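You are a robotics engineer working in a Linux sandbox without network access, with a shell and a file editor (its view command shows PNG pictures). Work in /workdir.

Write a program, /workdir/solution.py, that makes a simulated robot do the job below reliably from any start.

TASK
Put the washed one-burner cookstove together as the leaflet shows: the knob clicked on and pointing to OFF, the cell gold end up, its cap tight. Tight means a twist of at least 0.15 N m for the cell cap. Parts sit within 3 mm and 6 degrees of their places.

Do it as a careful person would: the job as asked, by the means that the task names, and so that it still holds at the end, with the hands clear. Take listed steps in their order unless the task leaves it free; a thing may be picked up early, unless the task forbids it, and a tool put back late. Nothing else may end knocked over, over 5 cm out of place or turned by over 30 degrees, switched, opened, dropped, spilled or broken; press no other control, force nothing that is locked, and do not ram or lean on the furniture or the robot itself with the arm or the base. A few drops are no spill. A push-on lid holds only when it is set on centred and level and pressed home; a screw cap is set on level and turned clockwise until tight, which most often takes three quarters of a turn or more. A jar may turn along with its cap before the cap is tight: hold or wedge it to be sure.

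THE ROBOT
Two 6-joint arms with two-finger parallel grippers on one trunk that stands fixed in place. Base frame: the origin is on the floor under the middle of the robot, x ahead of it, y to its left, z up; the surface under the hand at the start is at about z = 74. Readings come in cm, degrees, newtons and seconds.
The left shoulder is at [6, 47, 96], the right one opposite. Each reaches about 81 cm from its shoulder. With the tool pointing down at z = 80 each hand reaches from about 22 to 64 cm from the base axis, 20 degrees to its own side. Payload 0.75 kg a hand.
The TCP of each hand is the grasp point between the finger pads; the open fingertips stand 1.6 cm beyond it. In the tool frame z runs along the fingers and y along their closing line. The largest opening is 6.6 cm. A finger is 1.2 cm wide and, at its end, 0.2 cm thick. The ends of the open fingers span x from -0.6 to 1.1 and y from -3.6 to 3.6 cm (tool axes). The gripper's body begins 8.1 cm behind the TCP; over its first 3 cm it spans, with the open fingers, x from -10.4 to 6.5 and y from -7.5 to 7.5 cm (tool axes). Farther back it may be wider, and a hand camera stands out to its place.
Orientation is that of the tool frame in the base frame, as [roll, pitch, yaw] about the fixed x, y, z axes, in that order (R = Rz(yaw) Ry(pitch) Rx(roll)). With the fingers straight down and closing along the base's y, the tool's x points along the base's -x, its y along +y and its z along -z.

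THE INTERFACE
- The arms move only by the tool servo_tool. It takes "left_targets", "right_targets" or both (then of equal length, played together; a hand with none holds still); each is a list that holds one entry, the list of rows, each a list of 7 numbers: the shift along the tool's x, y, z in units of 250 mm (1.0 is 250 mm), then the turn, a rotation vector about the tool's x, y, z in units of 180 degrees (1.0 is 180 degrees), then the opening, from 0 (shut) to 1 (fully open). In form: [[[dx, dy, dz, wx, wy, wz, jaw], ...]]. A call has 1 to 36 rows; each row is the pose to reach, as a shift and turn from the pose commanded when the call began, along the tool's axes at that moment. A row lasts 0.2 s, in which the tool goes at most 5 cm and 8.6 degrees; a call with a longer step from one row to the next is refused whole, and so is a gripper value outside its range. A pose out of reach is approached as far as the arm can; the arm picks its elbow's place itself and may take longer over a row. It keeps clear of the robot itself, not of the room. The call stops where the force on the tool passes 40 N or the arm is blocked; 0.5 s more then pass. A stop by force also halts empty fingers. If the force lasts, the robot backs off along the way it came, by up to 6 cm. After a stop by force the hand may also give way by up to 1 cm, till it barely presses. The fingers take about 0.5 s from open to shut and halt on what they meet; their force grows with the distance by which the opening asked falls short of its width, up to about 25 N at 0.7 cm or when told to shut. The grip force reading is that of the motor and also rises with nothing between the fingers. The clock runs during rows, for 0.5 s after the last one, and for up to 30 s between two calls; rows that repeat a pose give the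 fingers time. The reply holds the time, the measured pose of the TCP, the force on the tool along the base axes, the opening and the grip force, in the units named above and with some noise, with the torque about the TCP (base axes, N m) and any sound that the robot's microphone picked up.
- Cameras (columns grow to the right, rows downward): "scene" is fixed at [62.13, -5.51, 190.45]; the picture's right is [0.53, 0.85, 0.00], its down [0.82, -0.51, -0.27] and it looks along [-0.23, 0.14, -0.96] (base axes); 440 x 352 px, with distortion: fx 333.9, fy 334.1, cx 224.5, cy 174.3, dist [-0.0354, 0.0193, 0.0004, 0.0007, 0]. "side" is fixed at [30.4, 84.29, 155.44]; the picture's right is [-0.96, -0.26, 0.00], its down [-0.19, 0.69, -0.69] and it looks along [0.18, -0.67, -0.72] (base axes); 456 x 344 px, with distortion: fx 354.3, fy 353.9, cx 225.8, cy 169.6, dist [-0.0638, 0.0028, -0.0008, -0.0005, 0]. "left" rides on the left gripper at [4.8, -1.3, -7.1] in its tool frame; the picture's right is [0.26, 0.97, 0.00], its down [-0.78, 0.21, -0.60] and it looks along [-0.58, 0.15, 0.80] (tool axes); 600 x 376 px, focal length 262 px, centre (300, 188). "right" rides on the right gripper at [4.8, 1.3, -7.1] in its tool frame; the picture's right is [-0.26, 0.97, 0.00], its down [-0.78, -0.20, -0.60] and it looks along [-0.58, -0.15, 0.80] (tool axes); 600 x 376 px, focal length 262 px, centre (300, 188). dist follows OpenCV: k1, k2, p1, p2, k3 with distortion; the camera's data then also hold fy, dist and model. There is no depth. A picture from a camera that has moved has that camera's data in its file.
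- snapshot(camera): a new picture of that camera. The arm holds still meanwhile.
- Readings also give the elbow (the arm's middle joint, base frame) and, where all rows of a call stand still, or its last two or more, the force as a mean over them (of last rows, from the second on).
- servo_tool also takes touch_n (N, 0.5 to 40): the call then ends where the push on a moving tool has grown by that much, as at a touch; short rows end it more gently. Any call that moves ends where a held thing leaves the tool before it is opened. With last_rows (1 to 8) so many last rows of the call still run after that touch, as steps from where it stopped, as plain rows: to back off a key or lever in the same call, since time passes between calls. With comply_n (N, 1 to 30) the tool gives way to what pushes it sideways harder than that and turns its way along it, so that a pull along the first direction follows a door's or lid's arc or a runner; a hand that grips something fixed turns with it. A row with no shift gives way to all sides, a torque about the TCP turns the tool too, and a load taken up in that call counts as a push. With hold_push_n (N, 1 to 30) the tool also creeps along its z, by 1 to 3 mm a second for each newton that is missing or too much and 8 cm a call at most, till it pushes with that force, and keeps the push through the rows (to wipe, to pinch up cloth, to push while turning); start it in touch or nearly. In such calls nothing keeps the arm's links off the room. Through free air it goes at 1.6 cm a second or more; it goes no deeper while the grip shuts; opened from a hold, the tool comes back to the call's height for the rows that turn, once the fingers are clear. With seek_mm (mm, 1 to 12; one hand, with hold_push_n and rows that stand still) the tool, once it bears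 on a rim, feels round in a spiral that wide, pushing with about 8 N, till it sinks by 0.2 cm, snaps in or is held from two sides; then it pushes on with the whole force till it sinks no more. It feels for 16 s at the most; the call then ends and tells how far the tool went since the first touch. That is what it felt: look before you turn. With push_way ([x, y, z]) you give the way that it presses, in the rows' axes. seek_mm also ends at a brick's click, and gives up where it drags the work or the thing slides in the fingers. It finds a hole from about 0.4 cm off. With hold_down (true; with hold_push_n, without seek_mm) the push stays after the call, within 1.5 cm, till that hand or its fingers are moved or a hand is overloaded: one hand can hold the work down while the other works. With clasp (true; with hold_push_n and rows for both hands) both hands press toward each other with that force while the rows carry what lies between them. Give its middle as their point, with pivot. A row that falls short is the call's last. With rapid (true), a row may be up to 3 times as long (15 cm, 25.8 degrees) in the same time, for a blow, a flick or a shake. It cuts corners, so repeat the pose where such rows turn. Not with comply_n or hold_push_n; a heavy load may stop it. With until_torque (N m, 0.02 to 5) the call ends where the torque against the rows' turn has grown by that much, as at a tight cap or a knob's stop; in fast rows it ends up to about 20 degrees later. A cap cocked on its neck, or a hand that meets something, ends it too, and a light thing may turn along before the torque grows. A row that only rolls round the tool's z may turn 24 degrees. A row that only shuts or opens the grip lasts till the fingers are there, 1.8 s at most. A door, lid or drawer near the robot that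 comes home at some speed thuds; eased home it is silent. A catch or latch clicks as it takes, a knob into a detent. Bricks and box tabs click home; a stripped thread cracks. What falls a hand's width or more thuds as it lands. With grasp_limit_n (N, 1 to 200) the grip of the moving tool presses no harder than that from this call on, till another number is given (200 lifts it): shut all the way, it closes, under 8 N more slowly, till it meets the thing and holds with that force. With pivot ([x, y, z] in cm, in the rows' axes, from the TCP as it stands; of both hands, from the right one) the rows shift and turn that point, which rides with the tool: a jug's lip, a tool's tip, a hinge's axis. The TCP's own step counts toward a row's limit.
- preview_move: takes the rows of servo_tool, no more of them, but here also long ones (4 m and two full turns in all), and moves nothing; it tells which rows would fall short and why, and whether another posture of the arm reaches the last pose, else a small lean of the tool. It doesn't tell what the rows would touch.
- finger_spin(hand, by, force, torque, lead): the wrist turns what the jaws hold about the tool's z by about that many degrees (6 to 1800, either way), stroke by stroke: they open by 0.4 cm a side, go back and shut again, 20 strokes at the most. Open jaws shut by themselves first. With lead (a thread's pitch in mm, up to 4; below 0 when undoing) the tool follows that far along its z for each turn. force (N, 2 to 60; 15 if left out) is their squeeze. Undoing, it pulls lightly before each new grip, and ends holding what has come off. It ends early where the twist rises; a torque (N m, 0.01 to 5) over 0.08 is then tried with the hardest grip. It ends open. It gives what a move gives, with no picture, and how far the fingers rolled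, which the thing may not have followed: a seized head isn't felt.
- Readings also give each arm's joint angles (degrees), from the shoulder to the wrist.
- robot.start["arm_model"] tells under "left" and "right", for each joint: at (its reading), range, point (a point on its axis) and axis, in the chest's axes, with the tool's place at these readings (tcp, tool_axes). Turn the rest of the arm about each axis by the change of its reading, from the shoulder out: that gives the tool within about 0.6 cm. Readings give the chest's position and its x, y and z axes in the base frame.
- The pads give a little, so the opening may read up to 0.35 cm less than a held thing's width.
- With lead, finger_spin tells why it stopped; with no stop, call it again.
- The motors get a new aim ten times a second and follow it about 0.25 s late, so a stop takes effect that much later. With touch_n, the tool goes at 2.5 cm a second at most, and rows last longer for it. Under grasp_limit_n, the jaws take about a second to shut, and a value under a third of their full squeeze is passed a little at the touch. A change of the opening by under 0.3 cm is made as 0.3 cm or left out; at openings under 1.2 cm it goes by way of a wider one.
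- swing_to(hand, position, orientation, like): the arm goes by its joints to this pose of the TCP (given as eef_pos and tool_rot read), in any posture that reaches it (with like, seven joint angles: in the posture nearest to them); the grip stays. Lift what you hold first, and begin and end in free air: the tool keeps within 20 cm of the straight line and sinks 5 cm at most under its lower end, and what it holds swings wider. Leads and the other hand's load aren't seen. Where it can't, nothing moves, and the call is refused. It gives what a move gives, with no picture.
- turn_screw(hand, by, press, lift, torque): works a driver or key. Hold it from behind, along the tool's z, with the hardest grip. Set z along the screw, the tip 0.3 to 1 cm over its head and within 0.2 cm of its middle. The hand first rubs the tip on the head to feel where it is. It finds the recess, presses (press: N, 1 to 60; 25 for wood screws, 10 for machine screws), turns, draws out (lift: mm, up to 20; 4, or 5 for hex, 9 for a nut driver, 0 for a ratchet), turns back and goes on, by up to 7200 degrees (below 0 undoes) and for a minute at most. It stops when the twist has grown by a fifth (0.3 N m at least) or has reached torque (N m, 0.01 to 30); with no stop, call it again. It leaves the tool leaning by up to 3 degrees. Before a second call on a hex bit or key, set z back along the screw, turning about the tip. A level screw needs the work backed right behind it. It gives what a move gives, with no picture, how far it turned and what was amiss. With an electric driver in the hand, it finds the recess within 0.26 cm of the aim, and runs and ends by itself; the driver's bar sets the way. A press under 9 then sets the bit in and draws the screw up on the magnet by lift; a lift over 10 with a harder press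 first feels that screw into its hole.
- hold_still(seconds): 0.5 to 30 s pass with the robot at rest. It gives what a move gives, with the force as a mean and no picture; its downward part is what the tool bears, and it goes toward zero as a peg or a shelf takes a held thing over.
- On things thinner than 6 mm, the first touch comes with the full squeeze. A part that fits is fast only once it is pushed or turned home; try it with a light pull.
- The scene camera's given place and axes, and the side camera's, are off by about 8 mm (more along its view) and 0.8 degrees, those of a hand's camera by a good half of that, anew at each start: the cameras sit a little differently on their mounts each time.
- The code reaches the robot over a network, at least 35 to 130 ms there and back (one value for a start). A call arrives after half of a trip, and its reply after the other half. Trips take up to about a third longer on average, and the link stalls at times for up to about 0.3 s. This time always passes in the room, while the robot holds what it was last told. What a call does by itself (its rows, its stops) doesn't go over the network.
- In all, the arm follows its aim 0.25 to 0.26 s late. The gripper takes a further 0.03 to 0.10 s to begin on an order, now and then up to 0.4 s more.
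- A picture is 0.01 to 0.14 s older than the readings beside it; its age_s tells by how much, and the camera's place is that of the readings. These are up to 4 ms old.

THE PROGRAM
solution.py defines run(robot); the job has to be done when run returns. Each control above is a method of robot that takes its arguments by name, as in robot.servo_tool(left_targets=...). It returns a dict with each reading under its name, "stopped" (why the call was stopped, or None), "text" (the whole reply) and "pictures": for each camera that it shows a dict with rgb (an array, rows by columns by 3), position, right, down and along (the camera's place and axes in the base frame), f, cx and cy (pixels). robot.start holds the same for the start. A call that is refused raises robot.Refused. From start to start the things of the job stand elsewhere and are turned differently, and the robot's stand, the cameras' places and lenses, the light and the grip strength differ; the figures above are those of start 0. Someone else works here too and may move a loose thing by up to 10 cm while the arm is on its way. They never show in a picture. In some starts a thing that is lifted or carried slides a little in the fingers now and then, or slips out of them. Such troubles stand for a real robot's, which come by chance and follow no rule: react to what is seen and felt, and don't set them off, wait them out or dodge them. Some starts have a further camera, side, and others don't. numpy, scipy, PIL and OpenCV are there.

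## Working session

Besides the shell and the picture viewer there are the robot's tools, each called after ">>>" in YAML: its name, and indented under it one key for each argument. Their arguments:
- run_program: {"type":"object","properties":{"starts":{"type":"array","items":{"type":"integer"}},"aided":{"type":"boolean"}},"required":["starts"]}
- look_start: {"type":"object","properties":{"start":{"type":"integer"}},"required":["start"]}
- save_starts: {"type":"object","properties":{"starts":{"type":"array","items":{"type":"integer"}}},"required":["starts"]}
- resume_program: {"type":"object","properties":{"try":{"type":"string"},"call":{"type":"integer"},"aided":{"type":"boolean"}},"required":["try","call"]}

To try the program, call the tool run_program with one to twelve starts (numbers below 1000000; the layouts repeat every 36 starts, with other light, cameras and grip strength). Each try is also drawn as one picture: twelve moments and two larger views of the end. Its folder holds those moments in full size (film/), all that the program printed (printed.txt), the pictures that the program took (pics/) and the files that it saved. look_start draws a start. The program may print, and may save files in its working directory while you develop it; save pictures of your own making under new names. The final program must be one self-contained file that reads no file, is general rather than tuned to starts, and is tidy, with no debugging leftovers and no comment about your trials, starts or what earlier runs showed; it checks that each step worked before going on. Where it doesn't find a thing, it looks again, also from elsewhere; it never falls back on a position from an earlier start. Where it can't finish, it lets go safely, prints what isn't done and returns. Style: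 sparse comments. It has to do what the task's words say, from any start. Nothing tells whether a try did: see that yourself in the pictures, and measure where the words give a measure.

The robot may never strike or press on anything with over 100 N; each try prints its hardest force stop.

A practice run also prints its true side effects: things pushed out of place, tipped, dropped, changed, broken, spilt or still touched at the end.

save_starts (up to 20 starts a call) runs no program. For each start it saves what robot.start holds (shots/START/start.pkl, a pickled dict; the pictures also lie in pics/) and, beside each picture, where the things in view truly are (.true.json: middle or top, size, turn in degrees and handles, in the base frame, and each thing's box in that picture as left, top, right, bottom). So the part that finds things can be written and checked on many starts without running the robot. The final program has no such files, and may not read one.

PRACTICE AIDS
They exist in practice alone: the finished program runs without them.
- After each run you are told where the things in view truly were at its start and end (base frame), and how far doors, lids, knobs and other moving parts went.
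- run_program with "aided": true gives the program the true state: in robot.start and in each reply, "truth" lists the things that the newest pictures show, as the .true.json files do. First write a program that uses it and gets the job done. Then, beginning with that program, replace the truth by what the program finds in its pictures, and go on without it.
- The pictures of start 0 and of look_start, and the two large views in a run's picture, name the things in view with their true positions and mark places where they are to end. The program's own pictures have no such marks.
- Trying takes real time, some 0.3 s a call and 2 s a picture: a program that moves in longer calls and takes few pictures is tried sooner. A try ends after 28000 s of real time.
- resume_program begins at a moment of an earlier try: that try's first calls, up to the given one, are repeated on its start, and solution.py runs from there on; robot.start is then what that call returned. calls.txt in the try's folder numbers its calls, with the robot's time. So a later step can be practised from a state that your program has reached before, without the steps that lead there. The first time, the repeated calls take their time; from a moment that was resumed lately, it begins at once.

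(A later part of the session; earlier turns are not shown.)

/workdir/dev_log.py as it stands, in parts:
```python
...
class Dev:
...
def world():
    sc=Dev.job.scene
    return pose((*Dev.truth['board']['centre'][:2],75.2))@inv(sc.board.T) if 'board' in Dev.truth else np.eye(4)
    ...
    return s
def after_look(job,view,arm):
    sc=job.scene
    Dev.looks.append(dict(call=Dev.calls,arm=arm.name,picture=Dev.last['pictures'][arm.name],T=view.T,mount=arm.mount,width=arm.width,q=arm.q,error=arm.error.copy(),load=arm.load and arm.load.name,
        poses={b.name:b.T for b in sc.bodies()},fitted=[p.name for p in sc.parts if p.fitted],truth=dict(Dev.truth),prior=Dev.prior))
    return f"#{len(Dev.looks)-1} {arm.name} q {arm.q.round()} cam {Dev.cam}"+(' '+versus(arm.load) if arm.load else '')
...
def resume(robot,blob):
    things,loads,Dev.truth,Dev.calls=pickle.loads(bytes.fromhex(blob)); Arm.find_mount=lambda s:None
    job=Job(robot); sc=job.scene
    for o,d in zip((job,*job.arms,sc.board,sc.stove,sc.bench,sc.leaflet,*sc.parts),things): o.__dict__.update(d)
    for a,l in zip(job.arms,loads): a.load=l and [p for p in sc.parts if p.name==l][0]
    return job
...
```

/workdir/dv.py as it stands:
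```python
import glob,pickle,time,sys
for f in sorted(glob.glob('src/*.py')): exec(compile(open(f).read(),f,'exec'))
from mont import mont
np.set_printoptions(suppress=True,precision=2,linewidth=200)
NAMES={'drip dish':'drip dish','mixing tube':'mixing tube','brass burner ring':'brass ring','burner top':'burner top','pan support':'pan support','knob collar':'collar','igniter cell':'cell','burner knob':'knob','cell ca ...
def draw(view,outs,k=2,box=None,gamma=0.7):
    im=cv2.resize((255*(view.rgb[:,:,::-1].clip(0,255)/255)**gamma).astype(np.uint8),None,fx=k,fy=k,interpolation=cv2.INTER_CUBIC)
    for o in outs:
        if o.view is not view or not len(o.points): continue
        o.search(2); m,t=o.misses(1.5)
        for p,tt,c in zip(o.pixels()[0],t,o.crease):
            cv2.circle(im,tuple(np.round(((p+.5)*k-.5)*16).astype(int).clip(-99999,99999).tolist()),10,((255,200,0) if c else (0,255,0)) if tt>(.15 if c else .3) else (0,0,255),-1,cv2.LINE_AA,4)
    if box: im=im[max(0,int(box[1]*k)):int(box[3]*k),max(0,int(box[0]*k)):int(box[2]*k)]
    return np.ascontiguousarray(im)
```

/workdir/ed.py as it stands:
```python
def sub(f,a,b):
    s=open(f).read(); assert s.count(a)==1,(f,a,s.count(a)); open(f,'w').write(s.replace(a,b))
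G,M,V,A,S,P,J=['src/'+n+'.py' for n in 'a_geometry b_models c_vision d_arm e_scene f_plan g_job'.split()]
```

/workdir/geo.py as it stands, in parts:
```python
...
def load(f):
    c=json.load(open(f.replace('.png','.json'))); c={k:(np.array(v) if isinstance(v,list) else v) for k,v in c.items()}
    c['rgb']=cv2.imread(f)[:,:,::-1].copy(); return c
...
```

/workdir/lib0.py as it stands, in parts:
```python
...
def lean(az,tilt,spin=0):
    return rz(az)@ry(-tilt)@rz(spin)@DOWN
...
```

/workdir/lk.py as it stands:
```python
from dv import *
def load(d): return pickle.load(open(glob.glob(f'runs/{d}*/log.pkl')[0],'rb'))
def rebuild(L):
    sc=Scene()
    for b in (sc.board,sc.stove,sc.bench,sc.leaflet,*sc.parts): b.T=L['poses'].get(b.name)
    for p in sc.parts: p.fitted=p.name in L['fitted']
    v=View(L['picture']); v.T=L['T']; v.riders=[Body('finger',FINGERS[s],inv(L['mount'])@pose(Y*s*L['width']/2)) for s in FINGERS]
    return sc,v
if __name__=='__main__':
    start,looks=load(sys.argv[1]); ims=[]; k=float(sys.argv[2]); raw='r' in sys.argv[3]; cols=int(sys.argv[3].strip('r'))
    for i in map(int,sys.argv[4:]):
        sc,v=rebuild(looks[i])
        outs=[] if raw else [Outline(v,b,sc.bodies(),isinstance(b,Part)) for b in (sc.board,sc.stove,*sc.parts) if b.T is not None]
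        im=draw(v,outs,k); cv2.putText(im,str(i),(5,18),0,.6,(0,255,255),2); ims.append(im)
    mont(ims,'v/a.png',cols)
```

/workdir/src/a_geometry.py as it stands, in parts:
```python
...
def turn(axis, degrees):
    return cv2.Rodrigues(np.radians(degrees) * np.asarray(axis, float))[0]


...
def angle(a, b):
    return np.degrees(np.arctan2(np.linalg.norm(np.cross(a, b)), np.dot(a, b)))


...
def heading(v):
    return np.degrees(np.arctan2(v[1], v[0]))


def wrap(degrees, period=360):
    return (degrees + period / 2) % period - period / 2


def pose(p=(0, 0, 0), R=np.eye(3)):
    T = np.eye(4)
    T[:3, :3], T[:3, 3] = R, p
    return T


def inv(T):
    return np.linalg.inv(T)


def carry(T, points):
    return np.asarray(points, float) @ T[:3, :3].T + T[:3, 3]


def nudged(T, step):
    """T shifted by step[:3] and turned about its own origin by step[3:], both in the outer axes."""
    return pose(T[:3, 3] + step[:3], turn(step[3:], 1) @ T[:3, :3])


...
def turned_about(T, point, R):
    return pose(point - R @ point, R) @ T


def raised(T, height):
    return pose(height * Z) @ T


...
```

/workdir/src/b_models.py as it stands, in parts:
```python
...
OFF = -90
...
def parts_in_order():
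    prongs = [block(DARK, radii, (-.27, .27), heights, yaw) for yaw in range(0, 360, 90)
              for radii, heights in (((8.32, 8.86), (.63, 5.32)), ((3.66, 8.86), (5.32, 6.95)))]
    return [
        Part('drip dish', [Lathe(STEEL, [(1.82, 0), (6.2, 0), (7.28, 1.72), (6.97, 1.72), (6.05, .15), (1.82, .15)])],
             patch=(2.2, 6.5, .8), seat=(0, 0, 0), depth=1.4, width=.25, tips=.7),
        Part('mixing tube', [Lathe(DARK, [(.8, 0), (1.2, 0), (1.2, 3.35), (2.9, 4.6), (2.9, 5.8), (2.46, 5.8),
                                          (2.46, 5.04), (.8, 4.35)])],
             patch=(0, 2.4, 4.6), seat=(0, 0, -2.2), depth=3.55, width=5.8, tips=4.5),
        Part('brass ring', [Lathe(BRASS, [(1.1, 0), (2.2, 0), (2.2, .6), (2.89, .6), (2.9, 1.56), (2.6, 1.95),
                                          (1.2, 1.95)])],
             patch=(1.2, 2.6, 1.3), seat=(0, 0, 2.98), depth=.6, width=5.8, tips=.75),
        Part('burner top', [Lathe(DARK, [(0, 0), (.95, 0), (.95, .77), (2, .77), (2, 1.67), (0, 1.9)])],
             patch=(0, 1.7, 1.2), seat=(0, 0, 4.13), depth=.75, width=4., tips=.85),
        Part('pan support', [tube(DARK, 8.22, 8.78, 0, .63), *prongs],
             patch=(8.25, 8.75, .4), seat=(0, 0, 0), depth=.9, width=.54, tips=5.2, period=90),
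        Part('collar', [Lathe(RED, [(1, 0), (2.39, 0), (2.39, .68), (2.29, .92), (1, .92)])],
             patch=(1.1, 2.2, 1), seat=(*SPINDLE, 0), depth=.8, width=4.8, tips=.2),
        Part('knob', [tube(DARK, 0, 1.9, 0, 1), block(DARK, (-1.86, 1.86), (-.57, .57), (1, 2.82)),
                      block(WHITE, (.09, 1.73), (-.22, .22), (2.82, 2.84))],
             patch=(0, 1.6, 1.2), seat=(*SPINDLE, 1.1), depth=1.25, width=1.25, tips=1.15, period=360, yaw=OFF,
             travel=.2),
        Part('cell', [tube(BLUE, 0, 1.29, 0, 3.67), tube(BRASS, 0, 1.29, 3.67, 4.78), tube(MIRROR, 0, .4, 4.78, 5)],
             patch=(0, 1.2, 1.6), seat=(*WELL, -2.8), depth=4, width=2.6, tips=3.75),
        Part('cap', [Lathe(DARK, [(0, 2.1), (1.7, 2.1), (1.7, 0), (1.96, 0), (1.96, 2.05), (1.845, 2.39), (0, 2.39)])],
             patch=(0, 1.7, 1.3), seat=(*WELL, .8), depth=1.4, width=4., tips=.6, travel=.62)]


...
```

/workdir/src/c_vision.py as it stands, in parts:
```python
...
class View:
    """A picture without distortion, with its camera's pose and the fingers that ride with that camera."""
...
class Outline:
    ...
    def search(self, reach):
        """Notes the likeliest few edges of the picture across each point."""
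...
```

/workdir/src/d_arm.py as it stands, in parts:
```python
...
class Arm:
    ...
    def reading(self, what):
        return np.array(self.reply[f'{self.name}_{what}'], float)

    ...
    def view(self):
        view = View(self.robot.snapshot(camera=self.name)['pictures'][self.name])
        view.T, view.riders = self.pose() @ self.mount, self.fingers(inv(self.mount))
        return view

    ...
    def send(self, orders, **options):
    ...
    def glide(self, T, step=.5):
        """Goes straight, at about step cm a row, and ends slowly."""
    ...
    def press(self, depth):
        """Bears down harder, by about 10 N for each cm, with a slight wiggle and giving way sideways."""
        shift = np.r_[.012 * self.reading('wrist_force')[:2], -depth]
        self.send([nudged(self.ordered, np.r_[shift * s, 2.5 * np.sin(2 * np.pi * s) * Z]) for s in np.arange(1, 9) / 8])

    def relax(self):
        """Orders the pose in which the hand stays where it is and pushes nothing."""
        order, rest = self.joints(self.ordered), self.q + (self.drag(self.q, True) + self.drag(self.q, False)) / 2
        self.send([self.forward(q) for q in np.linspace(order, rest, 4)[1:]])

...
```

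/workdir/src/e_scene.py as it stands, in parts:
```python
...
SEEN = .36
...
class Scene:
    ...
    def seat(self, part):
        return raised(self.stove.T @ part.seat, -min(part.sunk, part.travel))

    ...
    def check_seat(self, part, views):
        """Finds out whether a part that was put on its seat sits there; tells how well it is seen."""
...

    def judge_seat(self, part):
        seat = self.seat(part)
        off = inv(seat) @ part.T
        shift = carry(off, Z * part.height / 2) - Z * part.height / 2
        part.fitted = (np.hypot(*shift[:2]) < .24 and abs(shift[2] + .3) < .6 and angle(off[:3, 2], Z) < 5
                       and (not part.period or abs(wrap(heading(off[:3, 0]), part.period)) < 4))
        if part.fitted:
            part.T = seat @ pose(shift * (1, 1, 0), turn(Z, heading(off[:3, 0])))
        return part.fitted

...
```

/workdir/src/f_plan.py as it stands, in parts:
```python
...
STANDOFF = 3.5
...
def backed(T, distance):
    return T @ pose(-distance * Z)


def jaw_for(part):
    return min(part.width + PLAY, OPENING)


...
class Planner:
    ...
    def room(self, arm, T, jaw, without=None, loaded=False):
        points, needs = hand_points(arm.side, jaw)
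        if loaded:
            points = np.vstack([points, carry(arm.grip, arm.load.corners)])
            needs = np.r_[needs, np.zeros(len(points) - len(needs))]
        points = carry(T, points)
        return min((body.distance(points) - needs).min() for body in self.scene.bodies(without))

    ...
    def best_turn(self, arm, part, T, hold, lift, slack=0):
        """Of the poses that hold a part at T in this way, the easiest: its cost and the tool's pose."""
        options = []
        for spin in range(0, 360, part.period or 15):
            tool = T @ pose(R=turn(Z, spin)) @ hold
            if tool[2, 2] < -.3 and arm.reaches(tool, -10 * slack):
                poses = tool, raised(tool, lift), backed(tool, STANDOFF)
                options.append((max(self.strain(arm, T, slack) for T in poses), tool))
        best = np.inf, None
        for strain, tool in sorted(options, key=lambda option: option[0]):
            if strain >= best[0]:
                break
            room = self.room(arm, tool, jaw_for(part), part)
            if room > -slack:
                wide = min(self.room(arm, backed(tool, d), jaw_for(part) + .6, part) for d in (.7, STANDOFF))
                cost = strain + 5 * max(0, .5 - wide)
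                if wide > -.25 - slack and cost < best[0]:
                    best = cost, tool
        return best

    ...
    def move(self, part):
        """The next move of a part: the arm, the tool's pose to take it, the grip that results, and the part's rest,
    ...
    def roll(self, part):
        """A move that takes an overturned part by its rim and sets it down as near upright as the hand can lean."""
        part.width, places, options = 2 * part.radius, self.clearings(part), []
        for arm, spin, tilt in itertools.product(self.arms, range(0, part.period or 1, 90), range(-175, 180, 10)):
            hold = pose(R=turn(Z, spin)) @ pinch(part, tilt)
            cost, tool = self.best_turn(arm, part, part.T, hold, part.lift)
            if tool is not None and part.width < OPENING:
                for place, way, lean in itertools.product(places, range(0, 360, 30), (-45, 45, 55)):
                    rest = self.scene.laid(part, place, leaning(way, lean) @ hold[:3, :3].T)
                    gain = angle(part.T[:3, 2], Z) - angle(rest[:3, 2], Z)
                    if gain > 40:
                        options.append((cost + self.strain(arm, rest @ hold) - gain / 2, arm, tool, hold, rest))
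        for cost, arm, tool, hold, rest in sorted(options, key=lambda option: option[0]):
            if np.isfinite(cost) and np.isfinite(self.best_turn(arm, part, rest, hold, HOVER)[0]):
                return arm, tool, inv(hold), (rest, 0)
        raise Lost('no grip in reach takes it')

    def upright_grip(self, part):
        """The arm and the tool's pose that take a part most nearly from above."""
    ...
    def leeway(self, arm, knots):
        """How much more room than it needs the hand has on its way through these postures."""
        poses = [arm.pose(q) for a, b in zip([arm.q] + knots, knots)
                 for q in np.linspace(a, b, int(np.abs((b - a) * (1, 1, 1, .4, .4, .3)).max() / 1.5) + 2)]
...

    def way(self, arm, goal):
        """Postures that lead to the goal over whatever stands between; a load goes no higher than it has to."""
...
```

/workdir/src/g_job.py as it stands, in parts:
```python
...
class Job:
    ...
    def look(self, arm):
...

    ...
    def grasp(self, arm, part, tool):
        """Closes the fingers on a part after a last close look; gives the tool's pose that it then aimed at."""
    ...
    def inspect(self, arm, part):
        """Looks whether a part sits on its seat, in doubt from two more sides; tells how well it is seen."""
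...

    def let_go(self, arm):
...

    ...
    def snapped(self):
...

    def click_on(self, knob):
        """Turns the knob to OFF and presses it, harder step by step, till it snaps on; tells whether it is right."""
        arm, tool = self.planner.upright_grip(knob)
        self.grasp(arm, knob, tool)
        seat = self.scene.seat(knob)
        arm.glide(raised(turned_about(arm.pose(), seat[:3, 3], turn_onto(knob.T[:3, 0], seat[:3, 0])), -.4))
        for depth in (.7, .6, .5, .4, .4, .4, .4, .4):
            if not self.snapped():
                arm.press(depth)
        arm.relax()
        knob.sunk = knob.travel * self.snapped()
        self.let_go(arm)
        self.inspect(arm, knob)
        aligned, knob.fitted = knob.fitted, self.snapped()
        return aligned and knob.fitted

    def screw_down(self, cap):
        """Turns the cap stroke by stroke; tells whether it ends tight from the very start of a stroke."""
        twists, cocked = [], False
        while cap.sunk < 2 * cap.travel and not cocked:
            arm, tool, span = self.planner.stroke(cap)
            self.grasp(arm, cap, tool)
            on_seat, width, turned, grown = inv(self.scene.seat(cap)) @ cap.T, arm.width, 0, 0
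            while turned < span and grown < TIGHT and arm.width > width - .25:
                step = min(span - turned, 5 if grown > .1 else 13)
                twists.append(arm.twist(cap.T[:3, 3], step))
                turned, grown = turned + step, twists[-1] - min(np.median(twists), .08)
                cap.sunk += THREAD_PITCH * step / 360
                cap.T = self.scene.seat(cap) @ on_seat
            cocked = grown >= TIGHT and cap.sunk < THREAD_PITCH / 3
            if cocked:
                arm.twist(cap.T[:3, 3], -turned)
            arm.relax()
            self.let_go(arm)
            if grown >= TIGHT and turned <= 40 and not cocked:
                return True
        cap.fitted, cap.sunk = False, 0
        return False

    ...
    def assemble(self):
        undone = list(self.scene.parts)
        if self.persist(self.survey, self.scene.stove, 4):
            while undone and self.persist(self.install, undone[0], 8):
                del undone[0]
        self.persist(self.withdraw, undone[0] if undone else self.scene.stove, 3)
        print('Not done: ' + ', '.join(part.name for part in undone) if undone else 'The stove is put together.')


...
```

```bash
cd /workdir && awk '/DROPPED knob/{f=1} /RESULT knob/{f=0} f' runs/040_start8/log.txt | grep -E "move |check_seat|settle|press|heard|Setback|persist" | sed -E 's/ cam ([0-9.]+) \[[^]]*\]/ c\1/; s/ +/ /g; s/stopped in row[^:]*: //' | cut -c1-190 | head -50
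```

```text
 500 1306.7 !! Setback travel dropped
 508 1319.5 move knob right tilt 12 cost 0.7 rest False
 511 1352.8 settle 0.76 knob seat [17.7 12.5 -1.12] tilt [ 0. -0.] yaw 12.8 | true [48.7, -13.3, 83.6] T0 y-77.0 err [ 0.06 -0.07 -0. ]
 534 1385.3 check_seat 0.79 fitted True knob seat [0.07 0.05 0. ] tilt [0. 0.] yaw -0.6 | true [36.2, 4.4, 84.7] T0 y-90.0 err [ 0.02 -0.12 0.02]
 547 1409.3 ** servo_tool ['heard: snap'] [([36.45, 3.91, 85.77], [-0.8, -2.0, 23.0], 1.27, 32.7)]
 547 1409.3 press 0.7 lag [ 0.19 0.24 -1.24] F [-1. -2. 23.] w 1.27
 551 1414.1 check_seat 0.86 fitted False knob seat [0. 0.02 0. ] tilt [-0. -0.] yaw 5.2 | true [36.2, 4.5, 84.5] T0 y-84.0 err [-0.01 -0.23 0.02]
 557 1422.3 check_seat 0.87 fitted False knob seat [0.06 0.01 0.01] tilt [ 0. -0.] yaw 5.6 | true [36.2, 4.5, 84.5] T0 y-84.0 err [-0.01 -0.23 0.03]
 573 1445.6 check_seat 0.86 fitted False knob seat [0.01 0.03 0. ] tilt [ 0. -0.] yaw 5.4 | true [36.2, 4.5, 84.5] T0 y-84.0 err [-0.03 -0.24 0.02]
 579 1453.9 check_seat 0.88 fitted False knob seat [ 0.01 0.03 -0. ] tilt [ 0. -0.] yaw 5.4 | true [36.2, 4.5, 84.5] T0 y-84.0 err [-0.03 -0.25 0.02]
 591 1472.1 check_seat 0.86 fitted False knob seat [0.01 0.02 0. ] tilt [-0. -0.] yaw 5.3 | true [36.2, 4.5, 84.5] T0 y-84.0 err [-0.06 -0.27 0.02]
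 597 1480.5 check_seat 0.87 fitted False knob seat [-0. 0. 0.] tilt [ 0. -0.] yaw 5.5 | true [36.2, 4.5, 84.5] T0 y-84.0 err [-0.06 -0.28 0.03]
 612 1502.7 check_seat 0.87 fitted False knob seat [0.01 0.02 0. ] tilt [-0. -0.] yaw 5.5 | true [36.2, 4.5, 84.5] T0 y-84.0 err [-0.07 -0.3 0.02]
 618 1510.9 check_seat 0.88 fitted False knob seat [0. 0.01 0. ] tilt [ 0. -0.] yaw 5.5 | true [36.2, 4.5, 84.5] T0 y-84.0 err [-0.07 -0.31 0.03]
 634 1535.3 check_seat 0.86 fitted False knob seat [0.01 0.02 0. ] tilt [-0. -0.] yaw 5.4 | true [36.1, 4.5, 84.5] T0 y-84.0 err [ 0.02 -0.33 0.02]
 640 1543.4 check_seat 0.87 fitted False knob seat [-0.01 0.01 0. ] tilt [ 0. -0.] yaw 5.5 | true [36.1, 4.5, 84.5] T0 y-84.0 err [ 0.02 -0.34 0.02]
 653 1563.2 check_seat 0.85 fitted False knob seat [0.01 0.02 0. ] tilt [-0. -0.] yaw 5.3 | true [36.1, 4.5, 84.5] T0 y-84.0 err [-0.01 -0.35 0.02]
 659 1571.4 check_seat 0.88 fitted False knob seat [-0.01 0.01 0. ] tilt [ 0. -0.] yaw 5.4 | true [36.1, 4.5, 84.5] T0 y-84.0 err [-0.01 -0.36 0.02]
 672 1590.9 check_seat 0.85 fitted False knob seat [0.01 0.02 0. ] tilt [-0. -0.] yaw 5.3 | true [36.1, 4.5, 84.5] T0 y-84.0 err [-0.02 -0.37 0.02]
 678 1599.1 check_seat 0.87 fitted False knob seat [-0.01 0.01 0. ] tilt [ 0. -0.] yaw 5.5 | true [36.1, 4.5, 84.5] T0 y-84.0 err [-0.02 -0.38 0.03]
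 692 1620.0 check_seat 0.86 fitted False knob seat [0.02 0.02 0. ] tilt [-0. -0.] yaw 5.3 | true [36.1, 4.5, 84.5] T0 y-84.0 err [-0.03 -0.39 0.02]
 698 1628.1 check_seat 0.88 fitted False knob seat [-0.01 0. 0.01] tilt [ 0. -0.] yaw 5.5 | true [36.1, 4.5, 84.5] T0 y-84.0 err [-0.02 -0.4 0.03]
 713 1651.2 check_seat 0.86 fitted False knob seat [0.01 0.02 0. ] tilt [ 0. -0.] yaw 5.4 | true [36.1, 4.5, 84.5] T0 y-84.0 err [-0.02 -0.41 0.02]
 719 1659.5 check_seat 0.87 fitted False knob seat [-0.02 -0. 0. ] tilt [ 0. -0.] yaw 5.5 | true [36.1, 4.5, 84.5] T0 y-84.0 err [-0.02 -0.42 0.03]
 733 1680.2 check_seat 0.86 fitted False knob seat [0.02 0.02 0. ] tilt [-0. -0.] yaw 5.4 | true [36.1, 4.5, 84.5] T0 y-84.0 err [-0.03 -0.53 0.02]
 739 1688.5 check_seat 0.88 fitted False knob seat [-0.02 0. 0. ] tilt [ 0. -0.] yaw 5.5 | true [36.1, 4.5, 84.5] T0 y-84.0 err [-0.03 -0.54 0.03]
 752 1708.2 check_seat 0.85 fitted False knob seat [0.02 0.02 0. ] tilt [-0. -0.] yaw 5.3 | true [36.1, 4.5, 84.5] T0 y-84.0 err [-0.04 -0.55 0.02]
 758 1716.3 check_seat 0.88 fitted False knob seat [-0.02 0. 0. ] tilt [ 0. -0.] yaw 5.3 | true [36.1, 4.5, 84.5] T0 y-84.0 err [-0.05 -0.55 0.02]
 770 1735.0 check_seat 0.85 fitted False knob seat [0.02 0.02 0. ] tilt [-0. -0.] yaw 5.4 | true [36.1, 4.5, 84.5] T0 y-84.0 err [-0.06 -0.56 0.03]
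 776 1743.2 check_seat 0.88 fitted False knob seat [-0.01 0. 0. ] tilt [ 0. -0.] yaw 5.4 | true [36.1, 4.5, 84.5] T0 y-84.0 err [-0.06 -0.57 0.03]
 791 1766.2 check_seat 0.86 fitted False knob seat [0.01 0.02 0. ] tilt [-0. -0.] yaw 5.2 | true [36.1, 4.5, 84.5] T0 y-84.0 err [-0.08 -0.57 0.03]
 797 1774.3 check_seat 0.87 fitted False knob seat [-0.02 0.01 0. ] tilt [ 0. -0.] yaw 5.3 | true [36.1, 4.5, 84.5] T0 y-84.0 err [-0.08 -0.58 0.03]
 808 1791.7 check_seat 0.84 fitted False knob seat [0.02 0.02 0. ] tilt [-0. -0.] yaw 5.3 | true [36.1, 4.5, 84.5] T0 y-84.0 err [-0.1 -0.58 0.02]
 814 1799.9 check_seat 0.88 fitted False knob seat [-0.01 0.01 0. ] tilt [ 0. -0.] yaw 5.4 | true [36.1, 4.5, 84.5] T0 y-84.0 err [-0.1 -0.59 0.03]
 829 1822.0 check_seat 0.87 fitted False knob seat [0.02 0.02 0. ] tilt [-0. -0.] yaw 5.2 | true [36.1, 4.5, 84.5] T0 y-84.0 err [-0.1 -0.6 0.02]
 835 1830.2 check_seat 0.88 fitted False knob seat [-0.01 -0. 0.01] tilt [ 0. -0.] yaw 5.4 | true [36.1, 4.5, 84.5] T0 y-84.0 err [-0.1 -0.6 0.03]
 846 1847.7 check_seat 0.84 fitted False knob seat [0.02 0.02 0. ] tilt [ 0. -0.] yaw 5.2 | true [36.1, 4.5, 84.5] T0 y-84.0 err [-0.1 -0.6 0.02]
 852 1855.8 check_seat 0.87 fitted False knob seat [-0.01 -0. 0.01] tilt [ 0. -0.] yaw 5.3 | true [36.1, 4.5, 84.5] T0 y-84.0 err [-0.1 -0.6 0.03]
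 852 1855.8 persist install knob False
```

```bash
cd /workdir && awk '$1>=535 && $1<=574' runs/040_start8/log.txt | grep -vE "> trim|place_load" | sed -E 's/ cam ([0-9.]+) / c\1/; s/ +/ /g; s/stopped in row[^:]*: //' | cut -c1-170; python3 - <<'EOF'
import pickle,numpy as np
np.set_printoptions(suppress=True,precision=2,linewidth=200)
for s in pickle.load(open('runs/040_start8/sends.pkl','rb')):
    if 544<=s['call']<=549 or 566<=s['call']<=571: print(s['call'],s['by'][-3:-1],'dq',s['q']-s['q0'],'lead',s['orders'][-1]-s['q'],'M',s['M'],'F',s['F'])
EOF
ls runs/*/log.pkl | sed 's/runs.//; s/.log.pkl//' | tr '\n' ' '
```

```text
 537 1395.3 set_jaw 3.4 lag [ 0.15 -0.39 0.66] F [-6. 10. -0.] w 3.39
 537 1395.3 travel left to [37.04 1.94 89.54] tilt 0 miss [-0.49 0.12 -0.88 0.84 1.49 0.74] lag [ 0.15 -0.39 0.66] F [-6. 10. -0.] w 3.39
 538 1395.3 look #125 left q [-56. 40. 63. 3. 80. 34.] c0.91[-0.04 -0.05 -0.08 0.13 -0.04 -0. ]
 539 1397.2 glide miss [-0.47 0.23 -0.25 0.57 1.12 0.75] lag [ 0.27 -0.13 1.38] F [ 3. -8. 1.] w 2.79
 540 1398.6 glide miss [-0.13 0.16 -0.82 0.68 0.44 0.57] lag [ 0.29 -0.23 0.6 ] F [-8. 11. -0.] w 2.79
 541 1400.0 glide miss [-0. 0.04 0.02 0.09 -0.06 0.73] lag [ 0.43 -0.46 3.04] F [-1. -2. -5.] w 2.79
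 541 1400.0 trim miss [-0. 0.05 0.02] lag [ 0.43 -0.46 3.04] F [-1. -2. -5.] w 2.79
 542 1401.8 glide miss [-0.47 0.03 -0.22 0.56 0.82 0.88] lag [-0.04 -0.06 -0.18] F [ 3. -4. 16.] w 2.76
 543 1403.2 glide miss [-0.31 -0.11 -0.12 0.09 0.33 0.56] lag [ 0.46 -0.1 0.3 ] F [-11. 10. 3.] w 2.76
 544 1404.5 trim miss [-0.1 -0.09 -0.11] lag [ 0.53 -0.05 0.3 ] F [-9. 10. 2.] w 2.78
 545 1405.8 set_jaw 0.0 lag [ 0.41 -0.07 0.31] F [-3. 2. 4.] w 1.24
 546 1407.1 glide miss [-0. 0. 0.38 0. -0.09 -0.54] lag [ 0.16 0.29 -0.65] F [ 2. -6. 14.] w 1.24
 547 1409.3 ** servo_tool ['heard: snap'] [([36.45, 3.91, 85.77], [-0.8, -2.0, 23.0], 1.27, 32.7)]
 547 1409.3 press 0.7 lag [ 0.19 0.24 -1.24] F [-1. -2. 23.] w 1.27
 548 1410.5 relax lag [ 0.09 -0.36 1.39] F [ 2. -1. 5.] w 1.27
 549 1411.9 set_jaw 2.8 lag [ 0.12 -0.34 1.38] F [ 1. -2. -0.] w 2.75
 550 1414.1 glide miss [-0.07 -0.03 0.06 -0.35 0.14 -0.07] lag [ 0.31 -0.48 3. ] F [-0. -1. -4.] w 2.76
 551 1414.1 look #126 left q [-56. 40. 62. 3. 80. 32.] c0.90[-0.05 -0.1 -0.04 0.19 -0.11 -0.04]
 551 1414.1 check_seat 0.86 fitted False knob seat [0. 0.02 0. ] tilt [-0. -0.] yaw 5.2 | true [36.2, 4.5, 84.5] T0 y-84.0 err [-0.01 -0.23 0.02]
 553 1417.4 set_jaw 6.6 lag [ 0.04 -0.24 2.77] F [-0. 0. -5.] w 6.56
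 553 1417.4 travel left to [36.05 4. 93.56] tilt 10 miss [-0.14 -0.15 0.12 -0.65 0.2 0.58] lag [ 0.04 -0.24 2.77] F [-0. 0. -5.] w 6.56
 554 1417.4 look #127 left q [-58. 39. 55. 8. 94. 32.] c0.92[-0.06 -0.07 -0.06 0.13 -0.1 -0.05]
 556 1422.3 set_jaw 6.6 lag [ 0.21 -0.19 0.67] F [-5. 7. 0.] w 6.56
 556 1422.3 travel left to [35.05 1.95 93.56] tilt 10 miss [ 0.08 0.13 -0.28 0.13 0.2 -0.06] lag [ 0.21 -0.19 0.67] F [-5. 7. 0.] w 6.56
 557 1422.3 look #128 left q [-55. 43. 50. -3. 97. -36.] c0.83[-0.09 -0.11 -0.04 0.23 0. -0.06]
 557 1422.3 check_seat 0.87 fitted False knob seat [0.06 0.01 0.01] tilt [ 0. -0.] yaw 5.6 | true [36.2, 4.5, 84.5] T0 y-84.0 err [-0.01 -0.23 0.03]
 557 1422.3 > grasp knob
 559 1427.6 set_jaw 3.4 lag [ 0.17 -0.3 2.53] F [ 8. -13. -0.] w 3.35
 559 1427.6 travel left to [37.04 1.94 89.35] tilt 0 miss [-0.27 0.09 -0.08 -0.31 0.75 0.87] lag [ 0.17 -0.3 2.53] F [ 8. -13. -0.] w 3.35
 560 1427.6 look #129 left q [-56. 39. 64. 3. 79. 28.] c0.92[-0.06 -0.05 -0.07 0.1 -0.08 -0.08]
 561 1429.7 glide miss [-0.32 0.13 -0.47 0.47 0.94 0.98] lag [ 0.03 -0.16 0.19] F [0. 0. 4.] w 2.76
 562 1431.1 glide miss [-0.09 -0.01 -0.23 0.1 -0.05 0.36] lag [ 0.33 -0.22 0.66] F [-8. 10. -1.] w 2.76
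 563 1432.3 glide miss [0.01 0.01 0.05 0.07 0.06 0.54] lag [ 0.35 -0.37 1.63] F [-1. 0. -1.] w 2.76
 563 1432.3 trim miss [0. 0.01 0.05] lag [ 0.35 -0.37 1.63] F [-1. 0. -1.] w 2.76
 564 1434.2 glide miss [-0.26 -0.04 -0.05 0.1 0.51 1.14] lag [-0.02 -0.13 -0. ] F [ 4. -5. 14.] w 2.72
 567 1437.8 trim miss [-0.17 -0.03 -0.04] lag [ 0.5 -0.04 0.02] F [-1. -1. 14.] w 2.82
 568 1439.2 set_jaw 0.0 lag [ 0.34 0. -0.01] F [ 0. -1. 11.] w 1.23
 569 1440.8 glide miss [ 0.04 -0.01 0.4 -0.42 -0.02 3.02] lag [-0.09 -0.06 -0.42] F [ 3. -5. 17.] w 1.24
 570 1442.0 relax lag [ 0.15 -0.41 1.51] F [ 4. -4. 5.] w 1.24
 571 1443.4 set_jaw 2.7 lag [ 0.08 -0.43 1.5 ] F [ 2. -4. 0.] w 2.74
 572 1445.6 glide miss [-0.04 -0.06 0.04 -0.23 -0.04 0.04] lag [ 0.26 -0.48 3. ] F [ 0. -0. -5.] w 2.74
 573 1445.6 look #130 left q [-56. 39. 64. 4. 77. 30.] c0.92[-0.07 -0.07 -0.02 0.16 -0.07 -0.17]
 573 1445.6 check_seat 0.86 fitted False knob seat [0.01 0.03 0. ] tilt [ 0. -0.] yaw 5.4 | true [36.2, 4.5, 84.5] T0 y-84.0 err [-0.03 -0.24 0.02]
544 ['g', 'trim'] dq [ 0.03  0.19 -0.37  0.46  0.11  0.03] lead [ 0.32 -0.16 -0.3   0.36 -0.5   0.1 ] M [-0.09  0.    0.02] F [-8.8 10.1  2.3]
545 ['g', 'set_jaw'] dq [ 0.08 -0.03  0.07  0.12 -0.24 -0.06] lead [ 0.24 -0.14 -0.37  0.24 -0.26  0.15] M [-0.09 -0.02  0.05] F [-2.7  2.4  4.5]
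546 ['follow', 'follow'] dq [-0.03 -0.03  0.09  0.08 -0.11 -0.15] lead [ 0.28  0.39  0.58  0.15 -0.62 -0.48] M [0.2  0.15 0.02] F [ 2.2 -5.5 14.4]
547 ['g', 'press'] dq [ 0.02 -0.21  0.6  -0.07 -0.78 -0.99] lead [ 0.24  1.25  0.17  0.23 -0.68  0.44] M [0.45 0.31 0.24] F [-0.8 -2.  23. ]
548 ['g', 'relax'] dq [-0.   -0.02  0.05 -0.   -0.02 -0.2 ] lead [-0.04 -1.42 -0.17 -0.27 -0.07 -0.12] M [-0.11 -0.1   0.05] F [ 2.3 -1.3  5.3]
549 ['g', 'set_jaw'] dq [-0.04 -0.01 -0.01 -0.    0.02 -0.04] lead [-0.   -1.42 -0.16 -0.27 -0.09 -0.08] M [-0.05 -0.03 -0.03] F [ 1.4 -1.6 -0.4]
566 ['g', 'trim'] dq [-0.13 -0.01  0.01  0.42 -0.1   0.06] lead [ 0.2  -0.06  0.09  0.27 -0.84  0.55] M [0.14 0.44 0.07] F [-2.4  3.  12.9]
567 ['g', 'trim'] dq [-0.06  0.01 -0.03  0.24 -0.01  0.28] lead [ 0.26 -0.07  0.11  0.49 -1.02  0.27] M [0.17 0.52 0.06] F [-1.  -1.4 14.5]
568 ['g', 'set_jaw'] dq [-0.03 -0.01 -0.02  0.42 -0.31  0.15] lead [ 0.28 -0.06  0.13  0.07 -0.72  0.12] M [0.24 0.29 0.01] F [ 0.  -1.3 11.2]
569 ['follow', 'follow'] dq [ 0.07 -0.29  0.54 -0.21 -0.65  2.69] lead [-0.21  0.33  0.26  0.28 -0.53  2.22] M [0.29 0.37 0.55] F [ 3.  -5.  17.2]
570 ['g', 'relax'] dq [ 0.    0.01  0.01  0.   -0.01 -0.  ] lead [-0.01 -1.49 -0.27 -0.27 -0.14 -0.2 ] M [0.12 0.05 0.  ] F [ 4.1 -4.   5.1]
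571 ['g', 'set_jaw'] dq [ 0.15 -0.04  0.05 -0.2  -0.12 -0.01] lead [-0.16 -1.45 -0.32 -0.07 -0.02 -0.19] M [ 0.08  0.   -0.05] F [ 1.9 -3.8  0.1]
006_start0 008_start0 009_start0 013_start7 014_start14 014_start5 015_start27 016_start1 017_start4 018_start4 019_start4 020_start4 021_start0 021_start20 022_start14 022_start20 023_start38 023_start39 023_start44 023_start45 023_start46 023_start47 023_start49 023_start51 023_start54 023_start57 023_start60 023_start62 024_start41 024_start63 024_start64 024_start67 024_start69 024_start70 024_start74 024_start75 024_start80 024_start82 024_start85 024_start87 026_start6 027_start6 028_start6 031_start111 034_start165 037_start24 037_start29 037_start4 037_start8 
```

```bash
cd /workdir && python3 - <<'EOF'
import glob,re,numpy as np
R=[]
for d in sorted(glob.glob('runs/029*')+glob.glob('runs/0[34]*')):
    try: t=open(d+'/log.txt').read()
    except: continue
    i=t.find('heard: snap')
    if i<0: continue
    pat=r'check_seat .*knob.* yaw (\S+) \| true .* y(\S+) err'
    b=re.findall(pat,t[:i]); a=re.findall(pat,t[i:]); n=len(re.findall(r' press ',t))
    j=t.rfind('> grasp knob',0,i); tilt=re.search(r'travel (\w+) .* tilt (\d+)',t[j:]); Fz=[float(x.split()[2]) for x in re.findall(r'(?:glide|trim) miss.*F \[([^\]]*)\]',t[j:i])][:-1]
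    if a and b: R.append((float(b[-1][0]),float(b[-1][1])+90,float(a[0][0]),float(a[0][1])+90,n,int(tilt[2]),tilt[1]=='left',max(Fz)))
R=np.array(R); np.set_printoptions(suppress=True,precision=1,linewidth=200)
print(len(R),R.mean(0),R.std(0)); print(R[abs(R[:,2])>2.2]); print(np.corrcoef(R.T)[2]); print(np.bincount(R[:,4].astype(int)))
EOF
```

```text
69 [-0.1  0.2  0.6  0.7  2.1  0.9  0.9  3.9] [1.1 1.2 1.4 1.5 0.8 2.9 0.3 1.6]
[[-1.2  0.   3.1  3.   2.   0.   1.   3. ]
 [-0.4  0.   2.4  3.   2.   0.   1.   4. ]
 [ 0.2  1.   2.6  2.   2.   0.   1.   3. ]
 [ 2.4  3.   2.7  3.   2.   0.   1.   3. ]
 [-0.6  0.   5.2  6.   1.   0.   1.  16. ]]
[-0.   0.1  1.   1.   0.  -0.2  0.2  0.3]
[ 0 12 45  8  3  0  1]
```

```bash
cd /workdir && cat > e6.py <<'EOF'
from ed import *
sub(A,'''        """Bears down harder, by about 10 N for each cm, with a slight wiggle and giving way sideways."""
        shift = np.r_[.012 * self.reading('wrist_force')[:2], -depth]
        self.send([nudged(self.ordered, np.r_[shift * s, 2.5 * np.sin(2 * np.pi * s) * Z]) for s in np.arange(1, 9) / 8])
''','''        """Bears down harder, by about 10 N for each cm, giving way sideways."""
        shift = np.r_[.012 * self.reading('wrist_force')[:2], -depth]
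        self.send([pose(shift * s) @ self.ordered for s in np.arange(1, 9) / 8])
''')
sub(S,'''    def judge_seat(self, part):''','''    def askew(self, part):
        return wrap(heading((inv(self.seat(part)) @ part.T)[:3, 0]), part.period) if part.period else 0

    def judge_seat(self, part):''')
sub(S,"""                       and (not part.period or abs(wrap(heading(off[:3, 0]), part.period)) < 4))""","""                       and abs(self.askew(part)) < 4)""")
s=open(J).read(); a=s.index("    def click_on("); b=s.index("    def screw_down(")
s=s[:a]+'''    def click_on(self, knob):
        """Points the knob to OFF and presses it, harder step by step; tells whether it snapped on."""
        arm, tool = self.planner.upright_grip(knob)
        self.grasp(arm, knob, tool)
        for _ in range(4):
            seen = self.scene.check_seat(knob, [self.look(arm)]) > SEEN
            askew = np.clip(self.scene.askew(knob), -6, 6)
            if not seen or abs(askew) < 1 or self.snapped():
                break
            arm.glide(turned_about(arm.pose(), knob.T[:3, 3], turn(Z, -askew)))
        arm.glide(raised(arm.pose(), -.4))
        for depth in (.7, .6, .5, .4, .4, .4, .4, .4):
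            if not self.snapped():
                arm.press(depth)
        arm.relax()
        knob.sunk = knob.travel * self.snapped()
        self.let_go(arm)
        self.inspect(arm, knob)
        knob.fitted = self.snapped()
        return knob.fitted

'''+s[b:]
open(J,'w').write(s)
sub(J,"""        print('Not done: ' + ', '.join(part.name for part in undone) if undone else 'The stove is put together.')
""","""        faults = [part.name for part in self.scene.parts if part in undone or abs(self.scene.askew(part)) > 6]
        print('Not done: ' + ', '.join(faults) if faults else 'The stove is put together.')
""")
sub(M,"width=1.25, tips=1.15,","width=1.25, tips=1.25,")
sub(P,"""                wide = min(self.room(arm, backed(tool, d), jaw_for(part) + .6, part) for d in (.7, STANDOFF))
""","""                wide = min(self.room(arm, raised(backed(tool, back), up), jaw_for(part) + .6, part)
                           for back, up in ((.7, 0), (STANDOFF, 0), (STANDOFF, 2), (STANDOFF, 4)))
""")
sub(P,"(-45, 45, 55)):","(-45, 0, 45, 55)):")
sub(P,"if gain > 40:","if gain > -10:")
sub(P,'''        """A move that takes an overturned part by its rim and sets it down as near upright as the hand can lean."""''',
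'''        """A move that takes an overturned part by its rim and sets it in the open, as near upright as it can."""''')
EOF
python3 e6.py; cat h8.py; cat dev_a.py; grep -n "Dev.looks.append" -A2 dev_log.py | cut -c1-150
```

```text
from dv import *
exec(open('dev_log.py').read())
def revive(run,call):
    d=glob.glob(f'runs/{run}'+('' if run[-1]=='/' else '*'))[0]; start,looks=pickle.load(open(d+'/log.pkl','rb')); st=pickle.load(open(d+'/states.pkl','rb'))
    class R: pass
    R.start=start; return resume(R,st[call].hex()),looks
if __name__=='__main__':
    job,_=revive(sys.argv[1],int(sys.argv[2])); arm=[a for a in job.arms if a.load][0]; p=arm.load
    print(inv(arm.grip)); print([h for c,h in holds(p)][:2])
    for sl in (0,.25,.5,1):
        c,g=job.planner.landing(arm,p,job.scene.seat(p),inv(arm.grip),p.depth,sl)
        print(sl,c, g is not None and (angle(g[:3,2],Z),arm.posture(raised(g,p.depth+HOVER)@inv(arm.grip)),job.planner.room(arm,g@inv(arm.grip),jaw_for(p),p)))
def body(robot):
    job=resume(robot,STATE); undone=[p for p in job.scene.parts if not p.fitted]
    while undone and job.persist(job.install, undone[0], 8): del undone[0]
    print([p.name for p in undone])
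run=harness(body)
58:    Dev.looks.append(dict(call=Dev.calls,arm=arm.name,picture=Dev.last['pictures'][arm.name],T=view.T,mount=arm.mount,width=arm.width,q=arm.q,error
59-        poses={b.name:b.T for b in sc.bodies()},fitted=[p.name for p in sc.parts if p.fitted],truth=dict(Dev.truth),prior=Dev.prior))
60-    return f"#{len(Dev.looks)-1} {arm.name} q {arm.q.round()} cam {Dev.cam}"+(' '+versus(arm.load) if arm.load else '')
```

```bash
cd /workdir && export OMP_NUM_THREADS=1 && python3 - <<'EOF'
from ed import *
sub('dev_log.py',"picture=Dev.last['pictures'][arm.name],T=view.T","picture=packed(Dev.last['pictures'][arm.name]),T=view.T")
sub('dev_log.py',"def after_look(","def packed(p): return dict(p,rgb=cv2.imencode('.jpg',np.ascontiguousarray(p['rgb'],np.uint8),[cv2.IMWRITE_JPEG_QUALITY,97,cv2.IMWRITE_JPEG_SAMPLING_FACTOR,cv2.IMWRITE_JPEG_SAMPLING_FACTOR_444])[1])\ndef after_look(")
sub('lk.py',"v=View(L['picture']);","pic=L['picture']; v=View(dict(pic,rgb=cv2.imdecode(pic['rgb'],1)) if pic['rgb'].ndim<3 else pic);")
EOF
cat > h27.py <<'EOF'
from h8 import *
def rev(s,call):
    class R: pass
    R.start=pickle.load(open(f'runs/037_start{s}/log.pkl','rb'))[0]; return resume(R,pickle.load(open(f'runs/040_start{s}/states.pkl','rb'))[call].hex())
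print(packed(dict(rgb=np.zeros((9,9,3))))['rgb'].shape)
job=rev(8,230); p=job.scene.parts[3]; t=time.time(); arm,tool,grip,rest=job.planner.move(p); print(time.time()-t,arm.name,tool[:3,3],angle(tool[:3,2],-Z),rest[0][:3,3],angle(rest[0][:3,2],Z))
arm.jaw=6.1; print(job.planner.leeway(arm,job.planner.way(arm,backed(tool,STANDOFF))))
import re
call=int(re.search(r'(\d+) +[\d.]+ +!! Setback move no grip',open('runs/040_start29/log.txt').read())[1])
job=rev(29,call); p=job.scene.parts[2]; p.T=pose(carry(inv(world()),(61.3,18.6,77.15)),turn(X,180)); t=time.time(); arm,tool,grip,rest=job.planner.move(p); print(time.time()-t,arm.name,tool[:3,3],angle(tool[:3,2],-Z),rest[0][:3,3],angle(rest[0][:3,2],Z))
EOF
python3 h27.py; cat mc.py
```

```text
(636,)
7.070638179779053 left [53.69 38.28 77.05] 21.830522371237777 [46.22 44.22 74.32] 20.000000000000007
0.6312564274316435
from h8 import *
import re
cv2.setNumThreads(1)
seen={}
for d in sorted(glob.glob('runs/025*')+glob.glob('runs/029*')+glob.glob('runs/03[023]*')): seen[int(d.split('start')[1])%36]=d
_r=Planner.route
def route(s,*a):
    s.n+=1; r=_r(s,*a); s.c=r[0]; return r
Planner.route=route
def one(a):
    s,d=a; rng=np.random.default_rng(s)
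    call=int(re.search(r'(?m)^ *(\d+) .*persist survey',open(d+'/log.txt').read())[1])
    job,_=revive(d[5:]+'/',call); sc,pl=job.scene,job.planner; out=[]
    for p in sc.parts:
        T0=p.T
        if T0 is None: out.append(p.name+' none'); continue
        for k in range(int(sys.argv[1])):
            p.T=T0
            if k:
                for _ in range(50):
                    place=p.middle()[:2]*0+carry(T0,Z*p.height/2)[:2]+turn(Z,rng.uniform(0,360))[:2,0]*rng.uniform(5,10)
                    p.T=sc.laid(p,place,turn(Z,rng.uniform(0,360))@(T0[:3,:3] if T0[2,2]<.2 else np.eye(3)))
                    c=carry(p.T,p.corners); g=sc.ground(c[:,:2])
                    if np.ptp(g)==0 and g[0]<80 and c[:,0].min()>sc.board.T[0,3]-20.5 and min(b.distance(c+.1*Z).min() for b in sc.bodies(p,sc.bench,sc.board))>1 and min(x.distance(carry(inv(sc.board.T),c)).min() for x in BOARD[1:])>.5: break
                else: continue
            pl.n=0
            try: pl.move(p); r=f'{pl.n}' if pl.n>1 else ''
            except Setback: r='FAIL'
            if r: out.append(f"{p.name[-4:]}{'*' if k else ''}:{r}{carry(inv(sc.board.T),p.middle())[:2].round()}")
        p.T=sc.seat(p); p.fitted=True
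    return f'{s} {sc.board.T[:2,3].round()} '+' '.join(out)
from multiprocessing import Pool
for r in Pool(2).imap(one,sorted(seen.items())): print(r,flush=True)Traceback (most recent call last):
  File "/workdir/h27.py", line 10, in <module>
    job=rev(29,call); p=job.scene.parts[2]; p.T=pose(carry(inv(world()),(61.3,18.6,77.15)),turn(X,180)); t=time.time(); arm,tool,grip,rest=job.planner.move(p); print(time.time()-t,arm.name,tool[:3,3],angle(tool[:3,2],-Z),rest[0][:3,3],angle(rest[0][:3,2],Z))
                                                               ~~~~~^^
  File "<string>", line 29, in world
AttributeError: 'NoneType' object has no attribute 'scene'
```

```bash
cd /workdir && export OMP_NUM_THREADS=1 && cat > h27.py <<'EOF'
from h8 import *
def rev(s,call):
    class R: pass
    R.start=pickle.load(open(f'runs/037_start{s}/log.pkl','rb'))[0]; Dev.job=resume(R,pickle.load(open(f'runs/040_start{s}/states.pkl','rb'))[call].hex()); return Dev.job
for call in (199,204,213,216,230,240):
    job=rev(8,call); print(call,Dev.truth['pan support']['centre'],Dev.truth['pan support']['yaw'],Dev.truth['pan support']['tilt'])
job=rev(8,213); arm=job.arms[0]; arm.q=np.array([2,38,103,-57,54,-52.]); arm.width=3.85
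print([round(job.planner.room(arm,raised(arm.pose(),h),3.85,arm.load,True),2) for h in range(-1,8)])
import re
call=int(re.search(r'(\d+) +[\d.]+ +!! Setback move no grip',open('runs/040_start29/log.txt').read())[1])
job=rev(29,call); p=job.scene.parts[2]; p.T=pose(carry(inv(world()),(61.3,18.6,77.15)),turn(X,180)); t=time.time(); arm,tool,grip,rest=job.planner.move(p); print(time.time()-t,arm.name,tool[:3,3],angle(tool[:3,2],-Z),rest[0][:3,3],angle(rest[0][:3,2],Z))
EOF
python3 h27.py
```

```text
199 [50.5, 28.6, 78.7] 110.0 0
204 [50.5, 28.6, 78.7] 110.0 0
213 [50.6, 28.7, 78.7] 110.0 0
216 [41.3, 51.9, 80.4] -14.0 147
230 [45.7, 38.9, 91.6] 63.0 89
240 [45.1, 39.3, 86.6] -65.0 87
[np.float64(-0.41), np.float64(-0.36), np.float64(-0.36), np.float64(-0.36), np.float64(-0.42), np.float64(-0.32), np.float64(-0.0), np.float64(0.99), np.float64(1.84)]Traceback (most recent call last):
  File "/workdir/h27.py", line 11, in <module>
    job=rev(29,call); p=job.scene.parts[2]; p.T=pose(carry(inv(world()),(61.3,18.6,77.15)),turn(X,180)); t=time.time(); arm,tool,grip,rest=job.planner.move(p); print(time.time()-t,arm.name,tool[:3,3],angle(tool[:3,2],-Z),rest[0][:3,3],angle(rest[0][:3,2],Z))
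                                                                                                                                           ~~~~~~~~~~~~~~~~^^^
  File "src/f_plan.py", line 164, in move
    return self.roll(part)
           ~~~~~~~~~^^^^^^
  File "src/f_plan.py", line 186, in roll
    raise Lost('no grip in reach takes it')
dv.Lost: no grip in reach takes it
```

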